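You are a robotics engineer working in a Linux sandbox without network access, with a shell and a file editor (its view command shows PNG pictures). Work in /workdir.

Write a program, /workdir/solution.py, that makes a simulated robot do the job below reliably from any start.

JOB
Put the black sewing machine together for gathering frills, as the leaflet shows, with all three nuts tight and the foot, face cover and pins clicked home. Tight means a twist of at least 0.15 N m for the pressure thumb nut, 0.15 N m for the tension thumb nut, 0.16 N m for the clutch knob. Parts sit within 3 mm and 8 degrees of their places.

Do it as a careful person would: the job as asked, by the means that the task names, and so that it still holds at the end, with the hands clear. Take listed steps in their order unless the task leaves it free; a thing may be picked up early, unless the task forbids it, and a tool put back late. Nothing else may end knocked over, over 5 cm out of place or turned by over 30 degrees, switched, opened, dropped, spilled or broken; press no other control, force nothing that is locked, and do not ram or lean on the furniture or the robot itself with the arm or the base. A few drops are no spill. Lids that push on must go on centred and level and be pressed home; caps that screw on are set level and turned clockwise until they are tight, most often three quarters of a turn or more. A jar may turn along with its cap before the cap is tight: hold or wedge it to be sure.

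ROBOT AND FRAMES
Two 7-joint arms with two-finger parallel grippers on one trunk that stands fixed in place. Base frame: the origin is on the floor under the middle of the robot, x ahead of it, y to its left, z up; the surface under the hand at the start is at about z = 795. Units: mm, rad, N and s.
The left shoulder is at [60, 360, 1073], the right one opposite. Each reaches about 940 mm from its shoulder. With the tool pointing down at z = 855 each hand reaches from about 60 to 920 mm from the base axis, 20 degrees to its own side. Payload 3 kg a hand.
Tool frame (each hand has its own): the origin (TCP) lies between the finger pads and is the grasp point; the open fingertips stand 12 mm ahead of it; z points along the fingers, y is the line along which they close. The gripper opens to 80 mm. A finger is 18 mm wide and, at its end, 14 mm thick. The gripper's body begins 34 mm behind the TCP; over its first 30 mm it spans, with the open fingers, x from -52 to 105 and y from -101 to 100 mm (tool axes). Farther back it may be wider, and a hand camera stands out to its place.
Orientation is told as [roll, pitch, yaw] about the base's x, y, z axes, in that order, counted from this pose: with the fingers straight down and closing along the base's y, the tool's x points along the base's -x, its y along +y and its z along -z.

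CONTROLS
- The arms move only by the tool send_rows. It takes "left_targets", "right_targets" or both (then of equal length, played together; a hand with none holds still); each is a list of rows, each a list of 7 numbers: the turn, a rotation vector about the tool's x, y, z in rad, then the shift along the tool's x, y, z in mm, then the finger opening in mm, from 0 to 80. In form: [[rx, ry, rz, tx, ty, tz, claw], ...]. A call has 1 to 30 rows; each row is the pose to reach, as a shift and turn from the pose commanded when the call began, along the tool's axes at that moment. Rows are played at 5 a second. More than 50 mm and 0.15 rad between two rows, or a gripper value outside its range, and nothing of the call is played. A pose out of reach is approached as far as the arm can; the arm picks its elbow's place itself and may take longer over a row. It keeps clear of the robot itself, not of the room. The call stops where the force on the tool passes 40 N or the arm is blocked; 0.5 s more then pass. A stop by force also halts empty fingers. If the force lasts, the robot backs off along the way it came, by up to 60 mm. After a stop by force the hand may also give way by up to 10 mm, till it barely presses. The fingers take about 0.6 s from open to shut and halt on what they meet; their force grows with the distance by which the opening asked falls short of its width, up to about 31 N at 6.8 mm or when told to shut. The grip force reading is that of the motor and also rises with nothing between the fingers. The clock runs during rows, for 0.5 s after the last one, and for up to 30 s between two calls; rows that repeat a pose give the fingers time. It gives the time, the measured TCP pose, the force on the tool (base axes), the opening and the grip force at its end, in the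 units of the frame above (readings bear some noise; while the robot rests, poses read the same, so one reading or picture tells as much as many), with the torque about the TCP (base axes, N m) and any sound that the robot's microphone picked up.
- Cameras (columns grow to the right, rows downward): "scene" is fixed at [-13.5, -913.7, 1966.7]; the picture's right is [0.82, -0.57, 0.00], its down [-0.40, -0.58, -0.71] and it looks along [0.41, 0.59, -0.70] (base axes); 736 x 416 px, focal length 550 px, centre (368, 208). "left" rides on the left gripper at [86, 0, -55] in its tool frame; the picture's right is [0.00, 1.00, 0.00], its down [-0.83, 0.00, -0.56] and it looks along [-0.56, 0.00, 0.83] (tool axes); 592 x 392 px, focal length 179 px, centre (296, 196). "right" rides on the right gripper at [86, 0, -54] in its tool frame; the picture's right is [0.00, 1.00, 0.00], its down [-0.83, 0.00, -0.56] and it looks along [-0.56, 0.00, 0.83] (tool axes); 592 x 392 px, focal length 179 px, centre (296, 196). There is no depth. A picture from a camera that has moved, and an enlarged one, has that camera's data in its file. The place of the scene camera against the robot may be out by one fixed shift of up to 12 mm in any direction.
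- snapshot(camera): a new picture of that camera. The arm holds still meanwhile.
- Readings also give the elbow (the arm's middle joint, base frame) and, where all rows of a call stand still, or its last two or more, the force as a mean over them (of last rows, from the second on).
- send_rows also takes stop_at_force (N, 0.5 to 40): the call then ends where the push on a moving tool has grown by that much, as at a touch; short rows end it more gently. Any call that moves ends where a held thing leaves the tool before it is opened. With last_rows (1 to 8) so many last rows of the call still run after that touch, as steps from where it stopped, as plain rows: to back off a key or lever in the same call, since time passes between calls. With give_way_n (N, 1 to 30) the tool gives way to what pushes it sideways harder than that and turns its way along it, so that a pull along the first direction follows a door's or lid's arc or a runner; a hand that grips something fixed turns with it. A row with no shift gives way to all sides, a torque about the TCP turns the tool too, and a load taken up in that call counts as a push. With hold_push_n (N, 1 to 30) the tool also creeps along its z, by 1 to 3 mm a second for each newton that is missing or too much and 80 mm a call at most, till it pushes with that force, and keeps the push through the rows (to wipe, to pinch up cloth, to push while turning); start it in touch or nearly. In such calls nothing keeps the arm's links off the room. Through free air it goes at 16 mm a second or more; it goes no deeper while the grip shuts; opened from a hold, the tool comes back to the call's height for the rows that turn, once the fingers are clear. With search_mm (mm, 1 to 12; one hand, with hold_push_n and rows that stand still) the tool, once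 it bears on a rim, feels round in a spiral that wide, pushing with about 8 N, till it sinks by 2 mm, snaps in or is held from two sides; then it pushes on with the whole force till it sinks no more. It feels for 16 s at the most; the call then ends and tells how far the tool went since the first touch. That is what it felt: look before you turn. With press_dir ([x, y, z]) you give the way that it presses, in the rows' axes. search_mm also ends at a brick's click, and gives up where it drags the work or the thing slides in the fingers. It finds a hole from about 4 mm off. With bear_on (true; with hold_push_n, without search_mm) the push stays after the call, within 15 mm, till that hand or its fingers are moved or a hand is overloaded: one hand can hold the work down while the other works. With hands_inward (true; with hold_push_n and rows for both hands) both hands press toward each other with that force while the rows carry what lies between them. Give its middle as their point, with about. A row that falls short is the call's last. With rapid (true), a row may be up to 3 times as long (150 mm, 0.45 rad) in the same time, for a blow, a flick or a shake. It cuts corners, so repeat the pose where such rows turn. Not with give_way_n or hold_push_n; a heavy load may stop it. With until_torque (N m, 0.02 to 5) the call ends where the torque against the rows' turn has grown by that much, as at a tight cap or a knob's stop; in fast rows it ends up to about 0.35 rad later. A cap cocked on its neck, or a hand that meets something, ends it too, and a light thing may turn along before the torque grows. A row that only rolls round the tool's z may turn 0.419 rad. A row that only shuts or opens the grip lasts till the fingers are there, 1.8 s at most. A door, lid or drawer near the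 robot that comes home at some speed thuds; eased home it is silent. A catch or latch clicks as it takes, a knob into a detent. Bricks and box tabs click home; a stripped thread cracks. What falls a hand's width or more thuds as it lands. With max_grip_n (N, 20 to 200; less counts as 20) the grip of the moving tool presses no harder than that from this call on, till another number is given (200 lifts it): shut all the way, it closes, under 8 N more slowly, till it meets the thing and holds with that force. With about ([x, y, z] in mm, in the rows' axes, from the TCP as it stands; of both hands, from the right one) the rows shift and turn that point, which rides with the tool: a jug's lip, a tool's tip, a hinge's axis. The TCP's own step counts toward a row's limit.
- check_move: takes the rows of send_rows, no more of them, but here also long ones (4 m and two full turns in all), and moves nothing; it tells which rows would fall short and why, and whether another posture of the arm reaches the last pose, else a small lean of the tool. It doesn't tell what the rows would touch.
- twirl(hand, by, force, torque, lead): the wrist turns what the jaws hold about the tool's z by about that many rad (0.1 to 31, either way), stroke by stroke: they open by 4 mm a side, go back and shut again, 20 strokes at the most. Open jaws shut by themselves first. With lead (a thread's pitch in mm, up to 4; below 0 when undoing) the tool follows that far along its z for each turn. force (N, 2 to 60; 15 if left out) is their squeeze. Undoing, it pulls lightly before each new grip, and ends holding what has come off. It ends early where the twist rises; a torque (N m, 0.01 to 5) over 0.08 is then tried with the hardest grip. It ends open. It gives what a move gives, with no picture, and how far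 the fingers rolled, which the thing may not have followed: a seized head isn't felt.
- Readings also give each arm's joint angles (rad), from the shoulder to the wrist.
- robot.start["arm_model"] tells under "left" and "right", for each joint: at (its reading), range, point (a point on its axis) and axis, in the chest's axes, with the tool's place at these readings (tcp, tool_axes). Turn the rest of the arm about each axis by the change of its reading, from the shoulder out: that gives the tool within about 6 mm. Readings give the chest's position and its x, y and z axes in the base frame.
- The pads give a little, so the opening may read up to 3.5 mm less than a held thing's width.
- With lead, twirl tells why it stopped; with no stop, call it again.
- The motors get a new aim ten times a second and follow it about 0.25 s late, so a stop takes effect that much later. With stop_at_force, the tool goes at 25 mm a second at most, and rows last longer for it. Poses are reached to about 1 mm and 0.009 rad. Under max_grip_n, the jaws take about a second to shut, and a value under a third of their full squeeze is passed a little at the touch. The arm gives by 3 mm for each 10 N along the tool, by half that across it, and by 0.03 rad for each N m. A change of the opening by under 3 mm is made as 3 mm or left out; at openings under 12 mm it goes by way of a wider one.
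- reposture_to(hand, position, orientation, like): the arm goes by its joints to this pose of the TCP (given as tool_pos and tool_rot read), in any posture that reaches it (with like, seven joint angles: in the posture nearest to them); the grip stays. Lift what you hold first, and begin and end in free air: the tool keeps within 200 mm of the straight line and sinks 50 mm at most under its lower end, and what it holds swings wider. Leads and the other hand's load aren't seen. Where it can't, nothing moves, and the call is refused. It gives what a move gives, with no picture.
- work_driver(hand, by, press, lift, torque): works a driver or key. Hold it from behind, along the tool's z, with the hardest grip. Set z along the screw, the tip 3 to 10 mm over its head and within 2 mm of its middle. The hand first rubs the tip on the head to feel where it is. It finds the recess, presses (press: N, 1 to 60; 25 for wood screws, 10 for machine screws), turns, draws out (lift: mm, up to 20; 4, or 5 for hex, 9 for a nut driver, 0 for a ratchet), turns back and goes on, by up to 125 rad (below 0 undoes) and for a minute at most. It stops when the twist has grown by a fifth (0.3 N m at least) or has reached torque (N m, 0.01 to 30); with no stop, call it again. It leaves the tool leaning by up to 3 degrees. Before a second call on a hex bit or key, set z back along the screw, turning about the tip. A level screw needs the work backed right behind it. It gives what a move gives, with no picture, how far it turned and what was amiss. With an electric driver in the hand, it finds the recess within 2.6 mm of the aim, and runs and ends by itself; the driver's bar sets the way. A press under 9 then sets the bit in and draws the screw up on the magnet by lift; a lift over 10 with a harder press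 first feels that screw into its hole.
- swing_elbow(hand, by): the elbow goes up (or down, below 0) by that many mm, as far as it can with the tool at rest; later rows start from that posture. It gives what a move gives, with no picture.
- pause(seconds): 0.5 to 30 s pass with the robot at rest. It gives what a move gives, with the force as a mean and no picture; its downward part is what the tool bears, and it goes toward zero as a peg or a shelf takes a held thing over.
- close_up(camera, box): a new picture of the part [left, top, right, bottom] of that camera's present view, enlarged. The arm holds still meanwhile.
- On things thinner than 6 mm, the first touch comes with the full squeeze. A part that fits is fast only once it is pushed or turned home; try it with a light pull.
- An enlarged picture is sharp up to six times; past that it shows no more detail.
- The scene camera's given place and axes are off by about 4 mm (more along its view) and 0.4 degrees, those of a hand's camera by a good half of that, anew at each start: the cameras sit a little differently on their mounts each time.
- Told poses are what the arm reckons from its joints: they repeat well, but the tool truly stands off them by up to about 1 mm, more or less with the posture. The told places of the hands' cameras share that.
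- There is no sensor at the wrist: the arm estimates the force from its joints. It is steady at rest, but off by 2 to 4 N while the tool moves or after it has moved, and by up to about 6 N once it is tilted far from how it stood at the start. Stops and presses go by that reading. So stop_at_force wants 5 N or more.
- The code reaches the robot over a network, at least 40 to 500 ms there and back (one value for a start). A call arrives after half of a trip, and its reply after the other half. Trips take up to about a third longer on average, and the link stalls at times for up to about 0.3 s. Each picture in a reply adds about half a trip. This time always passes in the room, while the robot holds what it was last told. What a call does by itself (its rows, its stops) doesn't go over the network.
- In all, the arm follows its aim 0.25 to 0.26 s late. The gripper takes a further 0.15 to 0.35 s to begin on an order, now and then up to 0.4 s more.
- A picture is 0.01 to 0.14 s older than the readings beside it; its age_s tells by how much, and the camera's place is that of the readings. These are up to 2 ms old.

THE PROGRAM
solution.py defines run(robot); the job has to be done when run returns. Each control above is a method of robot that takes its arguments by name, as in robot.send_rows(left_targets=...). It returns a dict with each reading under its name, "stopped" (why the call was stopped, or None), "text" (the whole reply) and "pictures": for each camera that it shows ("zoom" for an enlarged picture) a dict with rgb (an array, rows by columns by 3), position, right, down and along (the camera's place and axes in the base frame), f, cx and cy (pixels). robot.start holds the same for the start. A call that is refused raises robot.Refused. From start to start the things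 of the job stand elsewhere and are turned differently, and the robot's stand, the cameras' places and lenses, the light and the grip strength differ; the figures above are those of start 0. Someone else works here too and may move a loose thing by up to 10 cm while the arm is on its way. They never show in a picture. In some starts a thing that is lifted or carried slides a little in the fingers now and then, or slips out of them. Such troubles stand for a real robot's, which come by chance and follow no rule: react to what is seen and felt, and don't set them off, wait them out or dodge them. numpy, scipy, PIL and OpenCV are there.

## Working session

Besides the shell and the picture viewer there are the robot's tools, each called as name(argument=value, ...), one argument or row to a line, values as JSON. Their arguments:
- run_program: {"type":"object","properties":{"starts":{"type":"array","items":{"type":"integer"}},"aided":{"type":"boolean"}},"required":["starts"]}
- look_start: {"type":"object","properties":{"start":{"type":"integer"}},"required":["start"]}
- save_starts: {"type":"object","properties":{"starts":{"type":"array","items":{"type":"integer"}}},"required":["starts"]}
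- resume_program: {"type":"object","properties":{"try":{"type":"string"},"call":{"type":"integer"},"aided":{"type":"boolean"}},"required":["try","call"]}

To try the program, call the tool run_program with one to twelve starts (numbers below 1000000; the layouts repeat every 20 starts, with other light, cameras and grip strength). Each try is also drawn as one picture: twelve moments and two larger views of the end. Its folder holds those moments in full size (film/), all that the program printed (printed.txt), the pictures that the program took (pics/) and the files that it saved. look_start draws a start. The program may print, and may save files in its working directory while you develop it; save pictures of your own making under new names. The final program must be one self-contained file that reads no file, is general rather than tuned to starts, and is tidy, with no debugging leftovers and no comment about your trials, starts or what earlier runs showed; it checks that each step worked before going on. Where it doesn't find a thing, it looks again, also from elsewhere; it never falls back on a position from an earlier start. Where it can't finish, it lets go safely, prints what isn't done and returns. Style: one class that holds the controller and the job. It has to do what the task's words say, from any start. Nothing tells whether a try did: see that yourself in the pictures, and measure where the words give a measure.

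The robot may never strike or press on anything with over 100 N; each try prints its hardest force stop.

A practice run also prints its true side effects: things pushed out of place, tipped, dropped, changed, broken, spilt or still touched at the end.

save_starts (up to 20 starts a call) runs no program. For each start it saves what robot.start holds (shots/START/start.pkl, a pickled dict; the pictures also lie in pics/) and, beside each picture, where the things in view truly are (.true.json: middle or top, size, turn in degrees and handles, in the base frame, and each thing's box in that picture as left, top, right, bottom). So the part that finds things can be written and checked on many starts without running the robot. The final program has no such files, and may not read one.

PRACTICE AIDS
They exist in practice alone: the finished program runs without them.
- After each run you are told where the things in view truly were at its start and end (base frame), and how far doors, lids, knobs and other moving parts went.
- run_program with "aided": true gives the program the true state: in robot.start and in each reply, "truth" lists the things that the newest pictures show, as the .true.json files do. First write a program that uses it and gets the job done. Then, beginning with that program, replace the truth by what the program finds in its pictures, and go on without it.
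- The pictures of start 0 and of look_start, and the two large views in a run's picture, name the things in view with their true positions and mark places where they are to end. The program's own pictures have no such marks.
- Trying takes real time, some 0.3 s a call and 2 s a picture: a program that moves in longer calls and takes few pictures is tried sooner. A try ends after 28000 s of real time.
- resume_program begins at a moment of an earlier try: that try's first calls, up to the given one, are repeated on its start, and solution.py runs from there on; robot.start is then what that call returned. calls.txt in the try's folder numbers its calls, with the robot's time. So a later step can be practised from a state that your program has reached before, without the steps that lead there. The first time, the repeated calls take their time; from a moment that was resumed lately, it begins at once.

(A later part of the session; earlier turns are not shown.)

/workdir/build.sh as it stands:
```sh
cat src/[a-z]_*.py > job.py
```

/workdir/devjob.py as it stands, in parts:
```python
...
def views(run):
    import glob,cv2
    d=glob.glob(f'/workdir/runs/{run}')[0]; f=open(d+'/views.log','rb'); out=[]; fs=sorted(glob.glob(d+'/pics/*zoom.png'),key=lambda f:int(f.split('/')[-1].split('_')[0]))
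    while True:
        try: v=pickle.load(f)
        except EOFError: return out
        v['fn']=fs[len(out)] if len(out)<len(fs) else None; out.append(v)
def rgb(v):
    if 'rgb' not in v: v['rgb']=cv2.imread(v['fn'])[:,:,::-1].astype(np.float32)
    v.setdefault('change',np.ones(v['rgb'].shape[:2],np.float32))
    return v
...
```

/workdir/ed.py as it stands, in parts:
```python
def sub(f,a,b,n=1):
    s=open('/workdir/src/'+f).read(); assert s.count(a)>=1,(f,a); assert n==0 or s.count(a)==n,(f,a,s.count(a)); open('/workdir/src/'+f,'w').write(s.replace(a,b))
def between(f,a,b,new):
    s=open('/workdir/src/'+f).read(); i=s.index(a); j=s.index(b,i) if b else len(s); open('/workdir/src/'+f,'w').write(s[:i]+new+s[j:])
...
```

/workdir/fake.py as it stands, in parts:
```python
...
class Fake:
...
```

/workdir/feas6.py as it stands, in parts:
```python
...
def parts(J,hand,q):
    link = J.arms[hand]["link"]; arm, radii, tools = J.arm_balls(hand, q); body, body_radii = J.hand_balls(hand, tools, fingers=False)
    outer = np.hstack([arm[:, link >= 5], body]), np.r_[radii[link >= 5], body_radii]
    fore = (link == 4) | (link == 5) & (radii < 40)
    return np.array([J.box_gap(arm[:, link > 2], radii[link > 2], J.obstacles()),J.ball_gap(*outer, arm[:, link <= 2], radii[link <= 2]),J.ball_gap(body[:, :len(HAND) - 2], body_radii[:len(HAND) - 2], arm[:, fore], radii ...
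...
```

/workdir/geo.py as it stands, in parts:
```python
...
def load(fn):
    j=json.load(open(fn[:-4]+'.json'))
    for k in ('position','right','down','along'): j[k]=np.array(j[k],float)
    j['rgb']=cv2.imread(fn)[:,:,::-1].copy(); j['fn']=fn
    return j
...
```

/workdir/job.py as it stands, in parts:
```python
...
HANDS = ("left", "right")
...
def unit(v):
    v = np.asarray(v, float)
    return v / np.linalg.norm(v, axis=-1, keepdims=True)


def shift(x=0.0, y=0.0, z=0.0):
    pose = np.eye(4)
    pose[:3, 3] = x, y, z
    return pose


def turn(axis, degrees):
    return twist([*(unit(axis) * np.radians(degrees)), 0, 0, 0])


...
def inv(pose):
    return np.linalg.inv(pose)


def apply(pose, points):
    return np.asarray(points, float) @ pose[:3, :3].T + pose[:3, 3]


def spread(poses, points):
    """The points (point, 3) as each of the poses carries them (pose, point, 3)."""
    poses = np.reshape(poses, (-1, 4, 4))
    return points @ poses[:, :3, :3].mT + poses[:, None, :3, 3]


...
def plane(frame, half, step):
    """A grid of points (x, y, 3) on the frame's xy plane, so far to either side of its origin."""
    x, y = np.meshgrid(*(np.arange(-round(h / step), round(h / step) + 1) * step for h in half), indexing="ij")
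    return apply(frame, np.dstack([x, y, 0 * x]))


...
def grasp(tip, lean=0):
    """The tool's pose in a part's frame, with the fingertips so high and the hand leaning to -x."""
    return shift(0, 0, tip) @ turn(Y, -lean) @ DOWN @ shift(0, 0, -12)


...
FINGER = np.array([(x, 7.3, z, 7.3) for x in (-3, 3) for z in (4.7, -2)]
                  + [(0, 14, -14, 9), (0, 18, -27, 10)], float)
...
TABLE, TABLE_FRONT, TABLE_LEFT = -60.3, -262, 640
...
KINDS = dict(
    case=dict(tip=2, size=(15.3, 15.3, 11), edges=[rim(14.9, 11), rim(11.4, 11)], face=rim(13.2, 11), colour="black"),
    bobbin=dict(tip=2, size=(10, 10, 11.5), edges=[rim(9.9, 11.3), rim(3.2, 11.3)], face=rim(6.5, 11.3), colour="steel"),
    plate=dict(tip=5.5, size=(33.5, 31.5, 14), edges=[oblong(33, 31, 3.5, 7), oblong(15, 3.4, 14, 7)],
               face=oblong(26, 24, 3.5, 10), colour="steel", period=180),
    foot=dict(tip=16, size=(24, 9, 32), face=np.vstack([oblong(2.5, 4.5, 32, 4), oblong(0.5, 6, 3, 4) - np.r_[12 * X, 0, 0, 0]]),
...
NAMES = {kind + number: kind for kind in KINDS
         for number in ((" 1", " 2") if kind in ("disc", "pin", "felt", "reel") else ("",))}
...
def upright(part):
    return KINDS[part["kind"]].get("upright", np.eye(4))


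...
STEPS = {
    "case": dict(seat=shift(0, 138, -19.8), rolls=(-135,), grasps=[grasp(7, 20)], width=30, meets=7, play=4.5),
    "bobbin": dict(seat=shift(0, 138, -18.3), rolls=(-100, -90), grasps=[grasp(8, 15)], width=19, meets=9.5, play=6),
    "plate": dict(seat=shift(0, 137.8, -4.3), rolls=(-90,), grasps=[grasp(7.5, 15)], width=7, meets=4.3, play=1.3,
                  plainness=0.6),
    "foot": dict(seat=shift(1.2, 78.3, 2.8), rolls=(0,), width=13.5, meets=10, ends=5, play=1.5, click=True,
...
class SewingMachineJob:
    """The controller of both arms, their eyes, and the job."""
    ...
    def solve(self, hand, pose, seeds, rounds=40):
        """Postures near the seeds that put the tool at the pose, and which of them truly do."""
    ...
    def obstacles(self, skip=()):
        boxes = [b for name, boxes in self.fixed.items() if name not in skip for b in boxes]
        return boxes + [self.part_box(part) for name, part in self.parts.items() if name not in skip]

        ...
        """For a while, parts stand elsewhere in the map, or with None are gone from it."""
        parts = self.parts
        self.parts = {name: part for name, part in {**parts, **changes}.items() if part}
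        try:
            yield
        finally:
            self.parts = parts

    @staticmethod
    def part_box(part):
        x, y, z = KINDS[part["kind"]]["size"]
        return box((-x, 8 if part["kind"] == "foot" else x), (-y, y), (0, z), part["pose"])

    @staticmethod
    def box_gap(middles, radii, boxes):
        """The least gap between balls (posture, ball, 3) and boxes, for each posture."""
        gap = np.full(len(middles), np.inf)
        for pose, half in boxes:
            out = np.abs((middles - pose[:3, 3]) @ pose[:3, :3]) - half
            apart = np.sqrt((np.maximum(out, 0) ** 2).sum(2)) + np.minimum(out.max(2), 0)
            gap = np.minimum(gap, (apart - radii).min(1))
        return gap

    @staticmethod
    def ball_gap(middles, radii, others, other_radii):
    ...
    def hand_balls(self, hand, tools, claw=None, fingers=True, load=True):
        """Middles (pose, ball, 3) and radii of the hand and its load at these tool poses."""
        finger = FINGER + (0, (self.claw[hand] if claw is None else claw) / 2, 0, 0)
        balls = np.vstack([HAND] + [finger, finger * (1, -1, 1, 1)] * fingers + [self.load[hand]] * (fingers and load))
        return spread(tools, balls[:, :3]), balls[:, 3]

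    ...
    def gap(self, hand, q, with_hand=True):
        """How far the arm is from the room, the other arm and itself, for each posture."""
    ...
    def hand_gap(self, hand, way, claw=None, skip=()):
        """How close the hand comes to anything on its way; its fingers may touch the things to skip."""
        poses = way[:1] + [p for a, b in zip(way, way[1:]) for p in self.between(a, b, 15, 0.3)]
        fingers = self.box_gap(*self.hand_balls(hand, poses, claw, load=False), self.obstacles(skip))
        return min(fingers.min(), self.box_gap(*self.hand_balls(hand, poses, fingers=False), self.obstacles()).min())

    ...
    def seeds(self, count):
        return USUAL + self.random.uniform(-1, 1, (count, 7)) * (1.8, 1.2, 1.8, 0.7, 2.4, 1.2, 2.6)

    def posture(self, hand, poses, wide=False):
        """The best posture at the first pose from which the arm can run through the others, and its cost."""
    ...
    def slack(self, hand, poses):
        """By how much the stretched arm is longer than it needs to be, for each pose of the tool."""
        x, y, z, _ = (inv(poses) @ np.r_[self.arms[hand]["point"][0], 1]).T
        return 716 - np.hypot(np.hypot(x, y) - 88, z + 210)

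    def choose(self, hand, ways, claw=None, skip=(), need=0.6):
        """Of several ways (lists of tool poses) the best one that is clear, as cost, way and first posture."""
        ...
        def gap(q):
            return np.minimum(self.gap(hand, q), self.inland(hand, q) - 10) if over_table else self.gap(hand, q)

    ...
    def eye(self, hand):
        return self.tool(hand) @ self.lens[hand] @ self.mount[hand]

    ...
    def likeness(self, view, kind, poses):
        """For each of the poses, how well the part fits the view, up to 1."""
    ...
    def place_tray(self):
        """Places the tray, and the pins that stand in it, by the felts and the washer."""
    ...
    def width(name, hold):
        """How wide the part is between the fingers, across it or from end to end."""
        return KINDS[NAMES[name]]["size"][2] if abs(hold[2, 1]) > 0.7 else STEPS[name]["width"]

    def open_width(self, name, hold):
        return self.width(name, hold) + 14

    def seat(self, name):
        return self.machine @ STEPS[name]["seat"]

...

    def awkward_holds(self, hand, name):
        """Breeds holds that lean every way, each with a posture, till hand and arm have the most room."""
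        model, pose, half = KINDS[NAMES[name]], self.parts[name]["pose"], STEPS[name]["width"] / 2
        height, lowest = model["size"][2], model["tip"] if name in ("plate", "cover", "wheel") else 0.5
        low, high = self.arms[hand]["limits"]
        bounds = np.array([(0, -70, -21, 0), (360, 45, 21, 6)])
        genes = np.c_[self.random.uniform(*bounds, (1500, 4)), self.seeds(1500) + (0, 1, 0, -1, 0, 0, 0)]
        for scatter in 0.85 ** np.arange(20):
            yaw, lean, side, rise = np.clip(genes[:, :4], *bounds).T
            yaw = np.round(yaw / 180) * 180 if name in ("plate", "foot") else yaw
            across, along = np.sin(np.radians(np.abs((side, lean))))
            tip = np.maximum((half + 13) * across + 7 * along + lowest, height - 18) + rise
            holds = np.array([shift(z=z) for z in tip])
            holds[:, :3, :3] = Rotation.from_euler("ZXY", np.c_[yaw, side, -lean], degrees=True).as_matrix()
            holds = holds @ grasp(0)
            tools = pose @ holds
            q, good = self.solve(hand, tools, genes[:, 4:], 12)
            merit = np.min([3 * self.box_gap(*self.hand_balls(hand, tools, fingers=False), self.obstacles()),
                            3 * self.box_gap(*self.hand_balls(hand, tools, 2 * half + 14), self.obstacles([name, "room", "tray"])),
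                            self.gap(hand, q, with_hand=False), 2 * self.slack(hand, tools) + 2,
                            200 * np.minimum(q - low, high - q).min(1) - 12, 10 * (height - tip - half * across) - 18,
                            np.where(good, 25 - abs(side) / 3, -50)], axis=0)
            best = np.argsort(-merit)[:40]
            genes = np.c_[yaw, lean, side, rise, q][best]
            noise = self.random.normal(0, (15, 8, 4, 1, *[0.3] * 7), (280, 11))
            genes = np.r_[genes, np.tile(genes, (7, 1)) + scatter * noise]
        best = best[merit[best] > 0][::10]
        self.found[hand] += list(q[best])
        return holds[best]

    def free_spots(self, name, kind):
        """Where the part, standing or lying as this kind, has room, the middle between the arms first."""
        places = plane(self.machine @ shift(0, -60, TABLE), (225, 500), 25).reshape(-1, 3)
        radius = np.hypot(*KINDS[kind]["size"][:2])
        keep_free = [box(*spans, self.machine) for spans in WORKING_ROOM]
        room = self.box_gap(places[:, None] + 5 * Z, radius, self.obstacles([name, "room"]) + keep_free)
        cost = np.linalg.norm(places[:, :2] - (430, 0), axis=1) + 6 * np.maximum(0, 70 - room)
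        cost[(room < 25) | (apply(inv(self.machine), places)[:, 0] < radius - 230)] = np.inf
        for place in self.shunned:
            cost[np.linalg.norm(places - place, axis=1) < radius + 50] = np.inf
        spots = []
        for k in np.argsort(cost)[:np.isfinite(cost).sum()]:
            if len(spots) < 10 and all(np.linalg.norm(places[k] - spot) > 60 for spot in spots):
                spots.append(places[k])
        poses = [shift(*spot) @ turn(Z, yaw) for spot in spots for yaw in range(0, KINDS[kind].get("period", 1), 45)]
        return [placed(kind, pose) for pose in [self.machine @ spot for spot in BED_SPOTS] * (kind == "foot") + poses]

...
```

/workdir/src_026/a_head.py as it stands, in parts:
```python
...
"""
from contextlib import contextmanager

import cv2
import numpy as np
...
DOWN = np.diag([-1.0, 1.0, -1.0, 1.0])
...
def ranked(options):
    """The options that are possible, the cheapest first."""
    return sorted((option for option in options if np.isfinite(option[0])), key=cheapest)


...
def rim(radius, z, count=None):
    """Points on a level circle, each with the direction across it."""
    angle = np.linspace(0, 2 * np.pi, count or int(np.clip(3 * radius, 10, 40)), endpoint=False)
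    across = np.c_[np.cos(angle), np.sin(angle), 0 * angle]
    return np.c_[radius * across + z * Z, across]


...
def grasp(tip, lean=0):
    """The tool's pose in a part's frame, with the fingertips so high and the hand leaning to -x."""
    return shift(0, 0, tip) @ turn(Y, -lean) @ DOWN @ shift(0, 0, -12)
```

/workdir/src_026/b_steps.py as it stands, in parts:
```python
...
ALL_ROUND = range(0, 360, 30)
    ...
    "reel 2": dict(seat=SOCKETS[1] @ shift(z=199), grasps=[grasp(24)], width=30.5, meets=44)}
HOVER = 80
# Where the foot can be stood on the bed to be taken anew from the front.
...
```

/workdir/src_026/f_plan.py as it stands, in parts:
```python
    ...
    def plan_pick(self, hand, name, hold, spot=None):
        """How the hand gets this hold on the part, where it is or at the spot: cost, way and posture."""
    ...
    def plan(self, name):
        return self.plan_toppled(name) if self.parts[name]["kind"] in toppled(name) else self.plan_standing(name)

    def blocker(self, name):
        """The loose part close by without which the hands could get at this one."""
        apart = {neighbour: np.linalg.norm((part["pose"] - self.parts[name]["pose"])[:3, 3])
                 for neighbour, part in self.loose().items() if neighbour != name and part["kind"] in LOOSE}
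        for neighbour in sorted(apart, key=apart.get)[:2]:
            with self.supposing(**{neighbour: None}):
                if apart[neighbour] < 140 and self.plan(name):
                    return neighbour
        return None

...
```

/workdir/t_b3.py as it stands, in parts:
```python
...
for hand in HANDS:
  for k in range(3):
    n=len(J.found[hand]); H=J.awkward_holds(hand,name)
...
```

```bash
cd /workdir; cat ed.py fake.py; cat > p1.py <<'EOF'
from ed import *
sub(f,'''    def open_width(self, name, hold):
        return self.width(name, hold) + 14
''','''    @staticmethod
    def sweep(hold):
        """How the fingers, as they shut, push the part along the ground to their middle."""
        across = unit(hold[:3, 1] * (1, 1, 0)) if abs(hold[2, 1]) < 0.7 else np.zeros(3)
        return across * (across @ apply(hold, 12 * Z))

    def open_width(self, name, hold):
        return self.width(name, hold) + 14 + 2 * np.linalg.norm(self.sweep(hold))
''')
between(f,'    def awkward_holds','    def free_spots','''    def awkward_holds(self, hand, name):
        """Breeds holds that lean every way or sweep the part in, each with a posture, till hand and arm have the most room."""
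        model, pose, half = KINDS[NAMES[name]], self.parts[name]["pose"], STEPS[name]["width"] / 2
        height, lowest = model["size"][2], model["tip"] if name in ("plate", "cover", "wheel") else 0.5
        low, high = self.arms[hand]["limits"]
        widest = 0 if name in ("plate", "foot", "cover") or "tray" in model else 32 - half
        bounds = np.array([(0, -70, -21, 0, -widest), (360, 45, 21, 6, widest)])
        genes = np.c_[self.random.uniform(*bounds, (1500, 5)), self.seeds(1500) + (0, 1, 0, -1, 0, 0, 0)]
        for scatter in 0.88 ** np.arange(26):
            yaw, lean, side, rise, aside = np.clip(genes[:, :5], *bounds).T
            yaw = np.round(yaw / 180) * 180 if name in ("plate", "foot") else yaw
            across, along = np.sin(np.radians(np.abs((side, lean))))
            span = half + np.abs(aside)
            tip = np.maximum((span + 13) * across + 7 * along + lowest, height - 18) + rise
            holds = np.array([turn(Z, a) @ shift(0, y, z) for a, y, z in zip(yaw, aside, tip)])
            holds[:, :3, :3] = Rotation.from_euler("ZXY", np.c_[yaw, side, -lean], degrees=True).as_matrix()
            holds = holds @ grasp(0)
            tools = pose @ holds
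            q, good = self.solve(hand, tools, genes[:, 5:], 12)
            fingers = [self.box_gap(spread(tools @ [shift(y=way * (y + 7)) for y in span], FINGER[:, :3] * (1, way, 1)),
                                    FINGER[:, 3], self.obstacles([name, "room", "tray"])) for way in (-1, 1)]
            merit = np.min([2 * self.box_gap(*self.hand_balls(hand, tools, fingers=False), self.obstacles()), *3 * np.array(fingers),
                            self.gap(hand, q, with_hand=False), 2 * self.slack(hand, tools) + 2,
                            200 * np.minimum(q - low, high - q).min(1) - 12, 6 * (height - tip - span * across) - 10,
                            np.where(good, 25 - abs(side) / 3 - abs(aside) / 3, -50)], axis=0)
            best = np.argsort(-merit)[:40]
            genes = np.c_[yaw, lean, side, rise, aside, q][best]
            noise = self.random.normal(0, (15, 8, 4, 1, 6, *[0.3] * 7), (280, 12))
            genes = np.r_[genes, np.tile(genes, (7, 1)) + scatter * noise]
        best = best[merit[best] > 0][::10]
        print(hand, merit[best], genes[0, :5])
        self.found[hand] += list(q[best])
        return holds[best]

''')
EOF
python p1.py; sh build.sh; sed -i 's/for k in range(3)/for k in range(4)/; s/^    break$//' t_b3.py; time python t_b3.py
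```

```text
def sub(f,a,b,n=1):
    s=open('/workdir/src/'+f).read(); assert s.count(a)>=1,(f,a); assert n==0 or s.count(a)==n,(f,a,s.count(a)); open('/workdir/src/'+f,'w').write(s.replace(a,b))
def between(f,a,b,new):
    s=open('/workdir/src/'+f).read(); i=s.index(a); j=s.index(b,i) if b else len(s); open('/workdir/src/'+f,'w').write(s[:i]+new+s[j:])
m,d,e,f,g,h='c_motion.py','d_eyes.py','e_parts.py','f_plan.py','g_hands.py','h_job.py'
"""A kinematic stand-in for the robot, to try the planner offline."""
from job import *
import pickle,copy
class Fake:
    class Refused(Exception): pass
    def __init__(s,k):
        s.start=pickle.load(open(f'/workdir/shots/{k%20}/start.pkl','rb')); s.now=dict(s.start); s.J=SewingMachineJob(s); s.calls=0
    def set(s,h,q,dt):
        P=s.J.links(h,q)[0,7]@s.J.arms[h]['tool']; s.calls+=1
        s.now=dict(s.now); s.now.update({h+'_joint angles':list(q),h+'_tool_pos':list(P[:3,3]),h+'_tool_rot':roll_pitch_yaw(P@DOWN),'time':round(s.now['time']+dt,1),'stopped':None}); s.J.now=s.now; return s.now
    def reposture_to(s,hand,position,orientation,like): return s.set(hand,np.array(like),1+np.abs(np.array(like)-s.J.joints(hand)).max()*1.3)
    def send_rows(s,**k):
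        h='left' if 'left_targets' in k else 'right'; P=s.J.tool(h); q=s.J.joints(h)
        for r in k[h+'_targets']: q=s.J.solve(h,P@twist(r[:6]),q,4)[0][0]
        s.now=dict(s.now); s.now[h+'_opening']=r[6]
        return s.set(h,q,0.8+0.2*len(k[h+'_targets']))
    def close_up(s,camera,box):
        p=dict(s.start['pictures'][camera]); C=s.J.tool(camera)@s.J.lens[camera]
        p.update(position=C[:3,3],right=C[:3,0],down=C[:3,1],along=C[:3,2]); return dict(pictures=dict(zoom=p))
left [2.52 2.35 2.29 2.23] [125.07 -19.    11.84   0.    -0.1 ]
left [ 0.03 -0.38 -0.93] [-0.8  -0.56  0.21] body [1.29] gap [2.52] slack [19.26] lim 0.13 [-0.08  1.49  0.98  0.92 -0.78  0.91 -3.52] [180. 222. 192. 128.  89.  57.  70.  33.   3.  91.  97.] 15.5
left [ 0.02 -0.38 -0.93] [-0.81 -0.55  0.2 ] body [1.22] gap [2.35] slack [18.36] lim 0.11 [-0.08  1.5   0.98  0.91 -0.78  0.92 -3.54] [181. 223. 191. 128.  88.  56.  70.  34.   2.  92.  98.] 17.9
left [ 0.02 -0.38 -0.92] [-0.82 -0.53  0.21] body [1.3] gap [3.39] slack [17.33] lim 0.09 [-0.08  1.51  1.    0.9  -0.79  0.93 -3.56] [180. 221. 192. 128.  89.  57.  72.  35.   3.  94. 101.] 17.5
left [ 0.02 -0.38 -0.93] [-0.81 -0.55  0.2 ] body [1.12] gap [2.66] slack [18.25] lim 0.1 [-0.08  1.5   0.99  0.91 -0.79  0.92 -3.55] [180. 222. 192. 128.  89.  57.  71.  34.   3.  92.  99.] 15.2
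left [2.59 2.36 2.28 2.24] [123.91 -18.98  11.86   0.    -0.11]
left [ 0.02 -0.38 -0.93] [-0.81 -0.55  0.21] body [1.3] gap [2.68] slack [17.85] lim 0.1 [-0.08  1.51  0.99  0.9  -0.79  0.92 -3.55] [180. 223. 191. 128.  89.  56.  71.  34.   3.  93.  99.] 17.8
left [ 0.01 -0.38 -0.93] [-0.82 -0.53  0.2 ] body [1.18] gap [2.66] slack [16.77] lim 0.08 [-0.07  1.51  1.    0.89 -0.79  0.94 -3.57] [181. 222. 191. 127.  88.  56.  71.  34.   3.  94. 100.] 18.2
left [ 0.02 -0.38 -0.93] [-0.82 -0.54  0.2 ] body [1.17] gap [2.28] slack [17.5] lim 0.1 [-0.08  1.51  0.99  0.9  -0.79  0.93 -3.55] [181. 223. 191. 127.  88.  56.  71.  34.   2.  93.  99.] 17.8
left [ 0.02 -0.38 -0.93] [-0.82 -0.53  0.2 ] body [1.19] gap [2.43] slack [16.73] lim 0.08 [-0.07  1.51  1.    0.89 -0.79  0.94 -3.56] [181. 222. 191. 127.  88.  56.  71.  34.   2.  94. 100.] 15.2
left [] [282.79  22.06 -11.18   0.62  -0.02]
left [] [283.25  21.53 -10.89   0.5    0.91]
4 [-174.  461.  232.] 58 [307, 316, 337, 384, 356, 356, 351, 360, 370]
4 [-124.  413.  227.] 58 [263, 269, 274, 324, 295, 299, 287, 297, 309]
4 [-77. 368. 223.] 58 [229, 233, 219, 272, 242, 251, 231, 240, 256]
5 [-82. 281. 238.] 36 [223, 222, 161, 233, 192, 199, 173, 180, 197]
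5 [-46. 247. 235.] 36 [210, 208, 119, 198, 155, 168, 130, 137, 158]
5 [-10. 212. 231.] 36 [201, 197, 83, 170, 125, 138, 92, 97, 124]
5 [ 79. 221. 208.] 50 [164, 161, 85, 154, 135, 146, 99, 109, 119]
5 [ 53. 192. 219.] 50 [174, 169, 51, 138, 106, 118, 63, 73, 88]
5 [ 30. 167. 228.] 50 [183, 178, 26, 130, 87, 99, 36, 42, 67]
6 [145. 167. 228.] 47 [190, 188, 97, 174, 163, 172, 110, 119, 115]
6 [145. 180. 261.] 47 [222, 219, 113, 203, 185, 194, 124, 127, 135]
[[-2.86 -1.73 -2.86  0.1  -2.86 -0.58 -3.65]
 [ 2.86  1.73  2.86  3.04  2.86  3.12  2.08]]
real	0m15.688s
user	0m15.457s
sys	0m0.395s
```

```bash
cd /workdir; cat > t_b4.py <<'EOF'
from fake import *
import time
np.set_printoptions(precision=2,suppress=True,linewidth=200)
F=Fake(3); J=F.J; J.__dict__.update(pickle.load(open('runs/026_start223/map.pkl','rb'))); J.place_tray(); J.parts.pop('reel 2')
name='bobbin'; pose=J.parts[name]['pose']; pose=shift(*pose[:3,3]); self=J
half=9.5;height=11.5
for hand in HANDS:
  low, high = self.arms[hand]["limits"]
  for mode,b in (('sweep+',(15,23)),('sweep-',(-23,-15)),('drag',(0,0)),('dragopen',(-47,47))):
   for y0 in (0,90,180,270):
    bounds = np.array([(y0, -50, -30, 0, b[0]), (y0+90, 45, 30, 6, b[1])])
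    genes = np.c_[self.random.uniform(*bounds, (1500, 5)), self.seeds(1500) + (0, 1, 0, -1, 0, 0, 0)]
    for scatter in 0.85 ** np.arange(20):
        yaw, lean, side, rise, aside = np.clip(genes[:, :5], *bounds).T
        across, along = np.sin(np.radians(np.abs((side, lean))))
        span = half + np.abs(aside)
        tip = np.maximum((span + 13) * across + 7 * along + 0.5, height - 18) + rise
        if mode[0]=='d':
            aside=np.sign(aside)*47*(mode!='drag'); span=np.abs(aside)-14+0*yaw if mode!='drag' else 0*yaw-7
            tip=height+7*across+7*along-aside*np.sin(np.radians(-side))
        holds = np.array([turn(Z, a) @ shift(0, y, z) for a, y, z in zip(yaw, aside, tip)])
        holds[:, :3, :3] = Rotation.from_euler("ZXY", np.c_[yaw, side, -lean], degrees=True).as_matrix()
        holds = holds @ grasp(0)
        tools = pose @ holds
        q, good = self.solve(hand, tools, genes[:, 5:], 12)
        fingers = [self.box_gap(spread(tools @ [shift(y=way * (y + 7)) for y in span], FINGER[:, :3] * (1, way, 1)),
                                FINGER[:, 3], self.obstacles([name, "room", "tray"])) for way in (-1, 1)]
        push_high=(aside*side<0)
        M=np.array([self.box_gap(*self.hand_balls(hand, tools, fingers=False), self.obstacles()), *2 * np.array(fingers),
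                        self.gap(hand, q, with_hand=False), self.slack(hand, tools) + 2,
                        200 * np.minimum(q - low, high - q).min(1) - 12, 4 * (height - tip - np.where(push_high,span,half) * across) - 6 if mode[0]=='s' else 99+0*yaw,
                        np.where(good, 25 , -50)])
        merit = M.min(0)
        best = np.argsort(-merit)[:40]
        genes = np.c_[yaw, lean, side, rise, aside, q][best]
        noise = self.random.normal(0, (15, 8, 4, 1, 6, *[0.3] * 7), (280, 12))
        genes = np.r_[genes, np.tile(genes, (7, 1)) + scatter * noise]
    if merit[best[0]]>-3: print(hand,mode,round(merit[best[0]],1),genes[0,:5],M[:,best[0]].round(),tools[best[0],:3,2])
EOF
time python t_b4.py
```

```text
left sweep+ -2.1 [284.12  20.4   -7.01   0.03  15.  ] [ -2.  10. 182.  -2.  -2.  34.  -2.  25.] [-0.03 -0.37 -0.93]
left sweep- -1.2 [132.58 -17.76   7.11   0.   -15.  ] [ -1. 151.  14.  -1.  25.  44.  -1.  25.] [ 0.12 -0.3  -0.95]
left drag 12.5 [ 13.83 -10.06 -28.66   3.86   0.  ] [13. 77. 71. 13. 13. 66. 99. 25.] [-0.06 -0.5  -0.86]
left drag 12.5 [111.16 -34.03  21.6    3.82   0.  ] [13. 90. 49. 40. 13. 29. 99. 25.] [-0.08 -0.63 -0.77]
left drag 10.6 [196.57  11.52  27.16   0.33   0.  ] [11. 70. 78. 11. 11. 66. 99. 25.] [-0.06 -0.49 -0.87]
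left drag 7.2 [360.    -4.12 -26.74   2.21   0.  ] [ 7. 74. 74.  7.  7. 64. 99. 25.] [-0.07 -0.45 -0.89]
left dragopen 10.4 [ 14.77 -10.13 -12.01   2.84  47.  ] [10. 75. 27. 10. 11. 67. 99. 25.] [-0.12 -0.24 -0.96]
left dragopen 17.6 [144.25 -17.69  16.68   3.71 -47.  ] [ 18. 161.  57.  31.  18.  47.  99.  25.] [ 0.09 -0.4  -0.91]
left dragopen 7.0 [196.82  11.47  10.16   0.5  -47.  ] [ 7. 21. 75.  7.  7. 65. 99. 25.] [-0.14 -0.22 -0.96]
left dragopen 7.0 [301.46  27.81 -11.46   0.13  47.  ] [  7.  50. 232.  27.   7.  56.  99.  25.] [ 0.09 -0.49 -0.87]
right dragopen -2.0 [59.09 16.64 30.    3.02 47.  ] [-2. 69.  4. -2.  0. 51. 99. 25.] [-0.26  0.49 -0.83]
right dragopen 4.4 [256.9  -29.8  -30.     1.11 -47.  ] [ 4.  4. 69.  5.  5. 13. 99. 25.] [-0.31  0.58 -0.75]
right dragopen -1.2 [270.   -39.84 -28.13   3.94 -47.  ] [-1. -1. 72.  7. -1. 33. 99. 25.] [-0.36  0.64 -0.68]
real	1m32.425s
user	1m29.670s
sys	0m2.732s
```

```bash
cd /workdir; cp src_026/f_plan.py src/f_plan.py; cat > p1.py <<'EOF'
from ed import *
sub(f,"best = best[merit[best] > 0][::10]","best = best[merit[best] > 6][::10]")
sub(f,'''    def blocker(self, name):''','''    def plan_drag(self, hand, name, vector):
        """How the shut fingers get onto the part's top and draw it by the vector: cost, way and posture."""
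        part, ways = self.parts[name], []
        top = apply(part["pose"], KINDS[part["kind"]]["size"][2] * Z) - 2 * unit(vector)
        for lean, heading, roll in product((0, 15, 30, 42), ALL_ROUND, range(0, 360, 45)):
            tool = turn(Z, heading) @ turn(Y, lean) @ turn(Z, roll) @ DOWN
            corner = np.clip(-10 * tool[2, :2], -1, 1) * (8, 12)
            tool = shift(*top) @ tool @ shift(*-corner, -12)
            ways += [[shift(z=HOVER) @ tool, tool, shift(*vector) @ tool]] * (lean > 0 or heading == 0)
        return self.choose(hand, ways, 0, [name, "room", "tray"], need=4)

    def way_into_the_open(self, name):
        """The hand that can drag the part to where it is easier to take, and the vector."""
        part, options = self.parts[name], []
        x, y, z = KINDS[part["kind"]]["size"]
        for vector in DRAG * rim(1, 0, 8)[:, :3]:
            course = part["pose"][:3, 3] + 9 * Z + np.outer((0.3, 0.65, 1), vector)
            if self.box_gap(course[None], min(x, y), self.obstacles([name, "room"]))[0] > 0:
                options += [(self.plan_pick(hand, name, grasp(5, lean), dict(part, pose=shift(*vector) @ part["pose"]))[0], vector)
                            for hand in HANDS for lean in (0, 20)]
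        for _, vector in ranked(options)[:4]:
            for _, hand in ranked((self.plan_drag(hand, name, vector)[0], hand) for hand in HANDS):
                return hand, vector
        return None

    def blocker(self, name):''')
sub('a_head.py',"from contextlib import contextmanager\n","from contextlib import contextmanager\nfrom itertools import product\n")
sub('b_steps.py',"HOVER = 80","HOVER, DRAG = 80, 60")
EOF
python p1.py; sh build.sh; cat > t_b5.py <<'EOF'
from fake import *
import time
np.set_printoptions(precision=2,suppress=True,linewidth=200)
F=Fake(3); J=F.J; J.__dict__.update(pickle.load(open('runs/026_start223/map.pkl','rb'))); J.place_tray(); J.parts.pop('reel 2')
name='bobbin'; part=J.parts[name]
t=time.time(); print(J.plan(name),time.time()-t)
for vector in DRAG * rim(1, 0, 8)[:, :3]:
    t=time.time(); print(vector,[round(J.plan_pick(hand, name, grasp(5, lean), dict(part, pose=shift(*vector) @ part["pose"]))[0],1) for hand in HANDS for lean in (0,20,-20)],time.time()-t)
t=time.time(); r=J.way_into_the_open(name); print(r,time.time()-t)
t=time.time(); c,way,q=J.plan_drag(r[0],name,r[1]); print(c,q,way[1],J.hand_gap(r[0],way,0,[name,'room']),J.gap(r[0],q,False),time.time()-t)
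EOF
python t_b5.py
```

```text
False 7.757891893386841
[60.  0.  0.] [inf, inf, inf, inf, inf, inf] 0.006208658218383789
[42.43 42.43  0.  ] [inf, inf, np.float64(5.4), inf, inf, inf] 0.19282007217407227
[ 0. 60.  0.] [inf, inf, inf, inf, inf, inf] 0.7401630878448486
[-42.43  42.43   0.  ] [inf, inf, inf, inf, inf, inf] 0.2418193817138672
[-60.   0.   0.] [inf, inf, inf, inf, inf, inf] 0.3025643825531006
[-42.43 -42.43   0.  ] [inf, inf, inf, inf, inf, inf] 0.28000831604003906
[ -0. -60.   0.] [inf, inf, inf, inf, inf, inf] 0.47269511222839355
[ 42.43 -42.43   0.  ] [inf, inf, inf, inf, inf, inf] 0.539940357208252
None 1.1238667964935303Traceback (most recent call last):
  File "/workdir/t_b5.py", line 10, in <module>
    t=time.time(); c,way,q=J.plan_drag(r[0],name,r[1]); print(c,q,way[1],J.hand_gap(r[0],way,0,[name,'room']),J.gap(r[0],q,False),time.time()-t)
                                       ~^^^
TypeError: 'NoneType' object is not subscriptable
```

```bash
cd /workdir; cat > t_b6.py <<'EOF'
from fake import *
import time
np.set_printoptions(precision=2,suppress=True,linewidth=200)
F=Fake(3); J=F.J; J.__dict__.update(pickle.load(open('runs/026_start223/map.pkl','rb'))); J.place_tray(); J.parts.pop('reel 2')
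name='bobbin'; part=J.parts[name]
print(apply(inv(J.machine),J.tray[:3,3]),{n:apply(inv(J.machine),p['pose'][:3,3]).round().tolist() for n,p in J.parts.items()})
for y in range(205,20,-30):
    print(y,[ (lambda o:f"{o[0]:.0f}/{o[1][0]}{o[2]}")(min((J.plan_pick(hand, name, grasp(5, lean), dict(part, pose=J.machine@shift(x,y,TABLE)))[0],hand,lean) for hand in HANDS for lean in (0,20,-20,35,-35))) for x in range(130,240,20)])
for v in ((42,42,0),(30,52,0),(60,0,0)):
  for hand in HANDS:
    t=time.time(); c,way,q=J.plan_drag(hand,name,np.array(v,float)); print(v,hand,c,time.time()-t)
    if way: print(q,way[1],J.hand_gap(hand,way,0,[name,'room']),J.gap(hand,q,False))
EOF
python t_b6.py
```

```text
[128.76 337.8  -44.1 ] {'tension_nut': [-170.0, -280.0, -60.0], 'knob': [-39.0, -257.0, -60.0], 'long_spring': [-195.0, -13.0, -60.0], 'short_spring': [-121.0, -245.0, -60.0], 'wheel': [-127.0, -442.0, -60.0], 'reel 1': [25.0, -420.0, -60.0], 'plate': [-149.0, 305.0, -60.0], 'foot': [-172.0, 116.0, -60.0], 'pressure_nut': [-177.0, 230.0, -60.0], 'cover': [-78.0, 478.0, -60.0], 'felt 1': [175.0, 393.0, -44.0], 'disc 1': [102.0, 357.0, -44.0], 'washer': [87.0, 304.0, -44.0], 'disc 2': [117.0, 410.0, -44.0], 'case': [-0.0, 478.0, -60.0], 'felt 2': [160.0, 339.0, -44.0], 'bobbin': [149.0, 86.0, -60.0], 'pin 1': [148.0, 296.0, -51.0], 'pin 2': [139.0, 261.0, -51.0]}
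205 ['3/l20', '3/l0', '3/l-20', '1/l-20', '2/l-20', '1/l-20']
175 ['4/l20', '2/l-20', '3/l20', '2/l-20', '1/l-20', '1/l-35']
145 ['17/l0', 'inf/l-35', 'inf/l-35', '4/l-20', '4/l-20', '3/l-35']
115 ['inf/l-35', 'inf/l-35', 'inf/l-35', '13/l-20', '5/l-35', '5/l-35']
85 ['inf/l-35', 'inf/l-35', 'inf/l-35', 'inf/l-35', '13/l-35', 'inf/l-35']
55 ['inf/l-35', 'inf/l-35', 'inf/l-35', 'inf/l-35', 'inf/l-35', 'inf/l-35']
25 ['inf/l-35', 'inf/l-35', 'inf/l-35', 'inf/l-35', 'inf/l-35', 'inf/l-35']
(42, 42, 0) left inf 0.40428614616394043
(42, 42, 0) right inf 0.18002748489379883
(30, 52, 0) left inf 0.5838296413421631
(30, 52, 0) right inf 0.2153184413909912
(60, 0, 0) left inf 0.21341991424560547
(60, 0, 0) right inf 0.18555688858032227
```

```bash
cd /workdir; cat > t_b7.py <<'EOF'
from fake import *
import time
np.set_printoptions(precision=2,suppress=True,linewidth=200)
F=Fake(3); J=F.J; J.__dict__.update(pickle.load(open('runs/026_start223/map.pkl','rb'))); J.place_tray(); J.parts.pop('reel 2')
name='bobbin'; part=J.parts[name]; hand='left'
for vector in ((0,90,0),(45,78,0)):
  top = apply(part["pose"], KINDS[part["kind"]]["size"][2] * Z) - 2 * unit(vector); out=[]
  for lean, heading, roll in product((15,25, 35, 45), range(0,360,15), range(0, 360, 20)):
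    tool = turn(Z, heading) @ turn(Y, lean) @ turn(Z, roll) @ DOWN
    corner = np.clip(-10 * tool[2, :2], -1, 1) * (8, 12)
    tool = shift(*top) @ tool @ shift(*-corner, -12)
    way=[shift(z=HOVER) @ tool, tool, shift(*vector) @ tool]
    if J.slack(hand,way).min()>0:
        g=J.hand_gap(hand,way,0,[name,'room','tray'])
        if g>2: out.append((round(g,1),lean,heading,roll,round(J.posture(hand,way,True)[1],1)))
  print(len(out)); print(sorted([tuple(map(float,o)) for o in out if o[-1]<99],key=lambda o:-o[0])); print(sorted(out)[-10:])
EOF
time python t_b7.py
```

```text
11
[]
[(np.float64(2.4), 15, 105, 20, inf), (np.float64(3.6), 15, 105, 40, inf), (np.float64(3.7), 15, 90, 80, inf), (np.float64(3.7), 15, 90, 260, inf), (np.float64(4.1), 25, 75, 20, inf), (np.float64(4.1), 25, 90, 20, inf), (np.float64(4.8), 25, 90, 60, inf), (np.float64(5.8), 15, 105, 60, inf), (np.float64(6.4), 15, 90, 40, inf), (np.float64(8.2), 15, 90, 60, inf)]
6
[(2.4, 25.0, 105.0, 80.0, 19.3), (2.1, 35.0, 90.0, 20.0, 13.4)]
[(np.float64(2.1), 35, 90, 20, np.float64(13.4)), (np.float64(2.3), 15, 105, 20, inf), (np.float64(2.4), 25, 105, 80, np.float64(19.3)), (np.float64(3.5), 15, 135, 60, inf), (np.float64(3.6), 25, 90, 20, inf), (np.float64(3.8), 15, 120, 60, inf)]
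real	0m10.391s
user	0m10.405s
sys	0m0.133s
```

```bash
cd /workdir; cat > p1.py <<'EOF'
from ed import *
between(f,'    def awkward_holds','    def free_spots','''    def breed(self, hand, name, claw, shape, vectors=((0, 0, 0),)):
        """Breeds poses of the tool on the part, each with a posture, till hand and arm have the most room.

        Shape makes such poses, and their merit, of a yaw, two leans and a rise. They need room when shifted by each vector.
        """
        low, high = self.arms[hand]["limits"]
        bounds = np.array([(0, -70, -35, 0), (360, 45, 35, 6)])
        genes = np.c_[self.random.uniform(*bounds, (1500, 4)), self.seeds(1500) + (0, 1, 0, -1, 0, 0, 0)]
        for scatter in 0.85 ** np.arange(20):
            own, q = np.clip(genes[:, :4], *bounds), genes[:, 4:]
            holds, merit = shape(*own.T)
            for vector in vectors:
                tools = shift(*vector) @ self.parts[name]["pose"] @ holds
                q, good = self.solve(hand, tools, q, 12)
                merit = np.min([2 * self.box_gap(*self.hand_balls(hand, tools, fingers=False), self.obstacles()),
                                3 * self.box_gap(*self.hand_balls(hand, tools, claw), self.obstacles([name, "room", "tray"])),
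                                self.gap(hand, q, with_hand=False), 2 * self.slack(hand, tools) + 2,
                                200 * np.minimum(q - low, high - q).min(1) - 12, np.where(good, merit, -50)], axis=0)
            best = np.argsort(-merit)[:40]
            genes = np.c_[own, q][best]
            noise = self.random.normal(0, (15, 8, 4, 1, *[0.3] * 7), (280, 11))
            genes = np.r_[genes, np.tile(genes, (7, 1)) + scatter * noise]
        best = best[merit[best] > 6][::10]
        self.found[hand] += list(q[best])
        return holds[best]

    def awkward_holds(self, hand, name):
        """Holds that lean every way, for a part in a tight place."""
        model, half = KINDS[NAMES[name]], STEPS[name]["width"] / 2
        height, lowest = model["size"][2], model["tip"] if name in ("plate", "cover", "wheel") else 0.5

        def shape(yaw, lean, side, rise):
            across, along = np.sin(np.radians(np.abs((side, lean))))
            tip = np.maximum((half + 13) * across + 7 * along + lowest, height - 18) + rise
            holds = leaning(np.round(yaw / 180) * 180 if name in ("plate", "foot") else yaw, lean, side, tip)
            return holds, np.minimum(6 * (height - tip - half * across) - 12, 25 - np.maximum(abs(side) / 3, abs(side) - 2))

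        return self.breed(hand, name, 2 * half + 14, shape)

''')
between(f,'    def plan_drag','    def blocker','''    def plan_drag(self, hand, touch, name, vector):
        """How the shut fingers come to touch the part's top and draw it by the vector: cost, way and posture."""
        tool = self.parts[name]["pose"] @ touch
        return self.choose(hand, [[shift(z=HOVER) @ tool, tool, shift(*vector) @ tool]], 0, [name, "room", "tray"])

    def way_into_the_open(self, name):
        """The hand, its touch and the vector by which a part that cannot be taken is dragged to where it can."""
        part, options = self.parts[name], []
        x, y, height = KINDS[part["kind"]]["size"]

        def shape(yaw, lean, side, _):
            touches = leaning(yaw, lean, side, height + 0 * yaw)
            corners = np.clip(-5 * touches[:, 2, :2], -1, 1) * (8, 12)
            return touches @ [shift(*-corner) for corner in corners], 30 - np.hypot(lean, side) / 3

        for vector in np.vstack([rim(length, 0, 12)[:, :3] for length in (45, 75, 105)]):
            course = part["pose"][:3, 3] + 9 * Z + np.outer((0.3, 0.65, 1), vector)
            if self.box_gap(course[None], min(x, y), self.obstacles([name, "room"]))[0] > 0:
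                spot = dict(part, pose=shift(*vector) @ part["pose"])
                cost = min(self.plan_pick(hand, name, inv(upright(part)) @ grasp(5, lean), spot)[0]
                           for hand in HANDS for lean in (0, -20, 20))
                options.append((cost + np.linalg.norm(vector) / 20, vector))
        for _, vector in ranked(options)[:4]:
            for hand in sorted(HANDS, key=lambda hand: -self.slack(hand, part["pose"] @ grasp(0))):
                for touch in self.breed(hand, name, 0, shape, (vector, 0 * vector)):
                    if self.plan_drag(hand, touch, name, vector)[0] < np.inf:
                        return hand, touch, name, vector
        return None

''')
sub('a_head.py',"from itertools import product\n","")
sub('b_steps.py',"HOVER, DRAG = 80, 60","HOVER = 80")
sub('a_head.py','''@ DOWN @ shift(0, 0, -12)
''','''@ DOWN @ shift(0, 0, -12)


def leaning(yaw, lean, side, tip):
    """Many such poses, which are also turned and lean sideways."""
    poses = np.array([shift(z=z) for z in tip])
    poses[:, :3, :3] = Rotation.from_euler("ZXY", np.c_[yaw, side, -lean], degrees=True).as_matrix()
    return poses @ grasp(0)
''')
EOF
python p1.py; sh build.sh; cat > t_b5.py <<'EOF'
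from fake import *
import time
np.set_printoptions(precision=2,suppress=True,linewidth=200)
F=Fake(3); J=F.J; J.__dict__.update(pickle.load(open('runs/026_start223/map.pkl','rb'))); J.place_tray(); J.parts.pop('reel 2')
name='bobbin'; part=J.parts[name]
t=time.time(); print(J.plan(name),time.time()-t)
for k in range(3):
  t=time.time(); r=J.way_into_the_open(name); print(r and (r[0],r[3]),time.time()-t)
  if r: c,way,q=J.plan_drag(*r); print(c,q,way[1][:3].T,J.hand_gap(r[0],way,0,[name,'room']),J.gap(r[0],J.solve(r[0],way[1],q)[0],False))
EOF
python t_b5.py
```

```text
False 8.003160238265991
('left', array([52.5 , 90.93,  0.  ])) 15.147573471069336
12.827236695702807 [ 0.69  1.12 -0.57  1.09  1.28  1.11  1.73] [[  0.37  -0.76   0.54]
 [ -0.93  -0.3    0.21]
 [ -0.    -0.58  -0.81]
 [780.97   2.89 768.28]] 3.5591153158184596 [8.49]
('left', array([52.5 , 90.93,  0.  ])) 15.429693460464478
13.615522318799746 [ 0.67  1.11 -0.53  1.09  1.24  1.1   1.74] [[  0.36  -0.76   0.54]
 [ -0.93  -0.3    0.21]
 [ -0.    -0.58  -0.82]
 [780.95   2.84 768.26]] 3.573780345433846 [7.94]
('left', array([52.5 , 90.93,  0.  ])) 14.956475019454956
8.736823974954234 [ 0.67  1.11 -0.55  1.09  1.28  1.11  1.72] [[  0.37  -0.75   0.55]
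 [ -0.93  -0.29   0.22]
 [ -0.    -0.6   -0.8 ]
 [781.04   3.23 768.36]] 3.5501490383219547 [12.34]
```

```bash
cd /workdir; grep -h "fit plate" runs/02[2-6]*/trace.txt | sed 's/.*fit plate//' | cut -c1-150; cat > t_s.py <<'EOF'
from devjob import *
import glob
st=pickle.load(open(glob.glob('shots/*/start.pkl')[0],'rb'))
class R: start=st
for run in sorted(glob.glob('runs/02[56]*')):
  run=run[5:]; J=SewingMachineJob(R()); J.__dict__.update(pickle.load(open(f'runs/{run}/map.pkl','rb'))); out=[]
  for v in views(run):
    if v['tags'][0] in('seen_seated','check_seat') and v['doing'] in('case','plate','bobbin') and v['fn']:
        name=v['doing']; rgb(v); seat = J.seat(name) @ turn(Z, STEPS[name].get("rolls", (0,))[0])
        off=np.array([(x,y,z) for x, y, _ in plane(np.eye(4), (3, 3), 0.5).reshape(-1, 3) for z in np.arange(-3, 6, 0.5)])
        l=J.likeness(v,name,seat@[shift(*o) for o in off]); near=(np.abs(off[:,:2]).max(1)<=1.5)&(off[:,2]>=-1.5)
        out.append(f"{name} {l[near].max():.2f} {l.max():.2f} {off[l.argmax()]}")
  print(run,*out,sep=' | ')
EOF
python t_s.py
```

```text
 l stop(0.6 -0.5 -0.2|-0 -1 1) free(-0.5 -0.5 26.3|1 1 -1)
 l stop(1.0 -0.7 2.7|0 0 1) S3(0.1 1.5 -1.0|2 -2 0) free(0.2 1.5 -1.2|0 -1 3) free(-0.0 0.1 27.0|0 -1 -1)
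 l stop(0.2 0.2 2.7|1 3 0) S3(-0.6 -0.2 2.5|1 2 0) stop(-0.6 -0.1 2.5|0 2 1) S5(-0.5 0.7 2.5|1 1 -0) stop(-0.4 0.7 2.5|1 1 1) stop(0.9 -1.8 6.7|1 2 0)
 r free(0.2 0.7 -0.4|-4 0 4) free(-0.1 0.7 26.4|-2 1 -2)
 l free(0.2 -0.8 -0.3|-3 -0 5) free(0.3 0.5 26.0|-1 2 -1)
 l stop(0.2 0.4 0.1|-0 1 2) free(0.0 0.0 27.0|0 -1 1)
 l stop(0.6 0.5 3.1|0 2 1) S3(-0.6 -0.1 -0.8|-0 2 -0) free(-0.6 -0.1 -0.9|-2 2 5) free(0.3 0.5 26.1|-1 1 1)
 l free(0.7 -0.3 1.4|-2 3 9) S3(-0.2 1.6 -1.3|1 1 2) free(-0.1 1.6 -1.3|0 1 4) free(-0.2 1.0 25.6|1 2 1)
 l stop(0.1 -0.6 3.8|-1 -0 4) S3(-0.9 1.2 -0.5|1 0 3) free(-0.9 1.1 -0.5|-1 1 6) free(-0.2 -0.5 26.0|-0 -0 2)
 l stop(0.2 -0.0 2.9|0 3 1) S3(-0.4 1.2 0.1|2 1 1) free(-0.4 1.2 -0.0|-1 2 8) free(-0.3 -0.3 26.3|0 1 1)
 l stop(0.7 0.1 3.1|0 -0 1) S3(-1.8 0.0 -0.2|1 0 2) free(-1.8 0.0 -0.2|-1 -0 6) free(-0.3 -0.4 26.3|2 1 2)
 l stop(-0.3 -0.3 3.9|0 1 3) S3(0.3 -0.3 0.5|2 1 1) stop(0.3 -0.3 0.3|0 1 1) free(0.2 1.0 27.6|-1 1 0)
 l stop(-0.3 0.2 0.8|0 0 1) free(-0.1 0.6 26.4|1 -1 1)
 l stop(0.2 -0.9 2.9|-0 -0 0) S3(-0.2 0.1 -1.1|0 0 1) free(-0.2 0.1 -1.1|-1 0 6) free(-0.2 -0.3 26.4|-1 1 0)
 l free(0.4 0.2 -0.2|-1 0 5) free(-0.3 0.1 26.3|-1 0 0)
 l stop(-0.3 0.0 0.2|-1 -1 2) free(-0.2 -0.1 26.3|-2 -1 0)
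 l free(0.2 -0.1 -0.5|-1 2 7) free(0.4 0.5 26.7|-0 1 -0)
 l stop(0.8 -1.2 3.0|0 1 1) S3(0.1 -1.0 -0.8|-2 2 -1) stop(0.1 -1.0 -0.8|-1 2 -0) free(-0.9 -0.3 26.1|0 2 -0)
 l stop(-0.2 -0.6 3.2|-0 -0 -1) S3(2.1 0.7 -0.2|-2 -1 -0) free(2.3 0.8 -0.5|-3 -0 6) free(0.8 -1.2 25.1|-1 1 -1)
025_start220 | case 0.24 0.87 [ 0.  -0.5 -3. ]
025_start222 | case 0.70 0.88 [ 1.  0. -3.] | bobbin 0.88 0.88 [1.  0.  0.5] | plate 0.83 0.83 [-1.5 -1.   1. ]
025_start223 | case 0.57 0.84 [ 0.5 -0.5 -3. ]
025_start224 | case 0.59 0.74 [ 1.  0. -3.] | bobbin 0.81 0.82 [ 2.5  0.5 -1. ] | plate 0.83 0.83 [-0.5  0.   0.5]
025_start225 | case 0.53 0.83 [ 0.5 -1.  -3. ] | bobbin 0.86 0.86 [0.  0.5 0. ] | plate 0.84 0.84 [-1.5 -0.5  0.5]
025_start227 | case 0.55 0.70 [ 1. -1. -3.] | bobbin 0.87 0.87 [0.5 1.  0. ] | plate 0.81 0.81 [-1.5 -0.5  0.5]
025_start228 | case 0.73 0.82 [ 1.5 -0.5 -3. ] | bobbin 0.83 0.83 [-0.5  0.   0. ] | plate 0.76 0.76 [ 0.  -1.   0.5]
025_start230 | case 0.80 0.86 [ 0.  0. -2.] | bobbin 0.86 0.86 [0.5 1.  0. ] | plate 0.81 0.81 [-1.   0.5  1.5]
025_start231 | case 0.28 0.83 [ 0.  -0.5 -3. ]
025_start235 | case 0.77 0.84 [-0.5 -0.5 -2. ] | bobbin 0.92 0.92 [-0.5  0.   0.5] | plate 0.81 0.81 [0.  0.  0.5]
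025_start236 | case 0.34 0.77 [ 0.5 -0.5 -3. ] | bobbin 0.83 0.83 [-2.  0.  1.] | plate 0.83 0.83 [-1.  -0.5  0.5]
025_start237 | case 0.70 0.83 [ 1.  -0.5 -2.5] | bobbin 0.90 0.90 [-0.5  0.5  0. ] | plate 0.81 0.81 [-1.   0.5  0.5]
026_start220 | case 0.83 0.86 [ 0.5 -0.5 -2.5] | bobbin 0.85 0.85 [-1.   1.   0.5] | plate 0.73 0.73 [-0.5  0.5  0.5]
026_start223 | case 0.69 0.77 [ 1.  0. -3.]
026_start224 | case 0.38 0.84 [ 0.5 -1.  -3. ] | bobbin 0.82 0.83 [ 2.5  1.5 -1.5] | plate 0.84 0.84 [0.  0.5 0. ]
026_start230 | case 0.42 0.76 [ 0.  0. -3.] | bobbin 0.86 0.86 [ 0.5  1.  -1. ] | plate 0.85 0.85 [-0.5  1.   0.5]
026_start231 | case 0.20 0.83 [-0.5 -1.  -3. ] | bobbin 0.85 0.85 [-1.5  0.5  0. ] | plate 0.38 0.50 [ 0.5  2.  -2.5]
026_start235 | case 0.75 0.81 [ 0.  -1.  -2.5]
```

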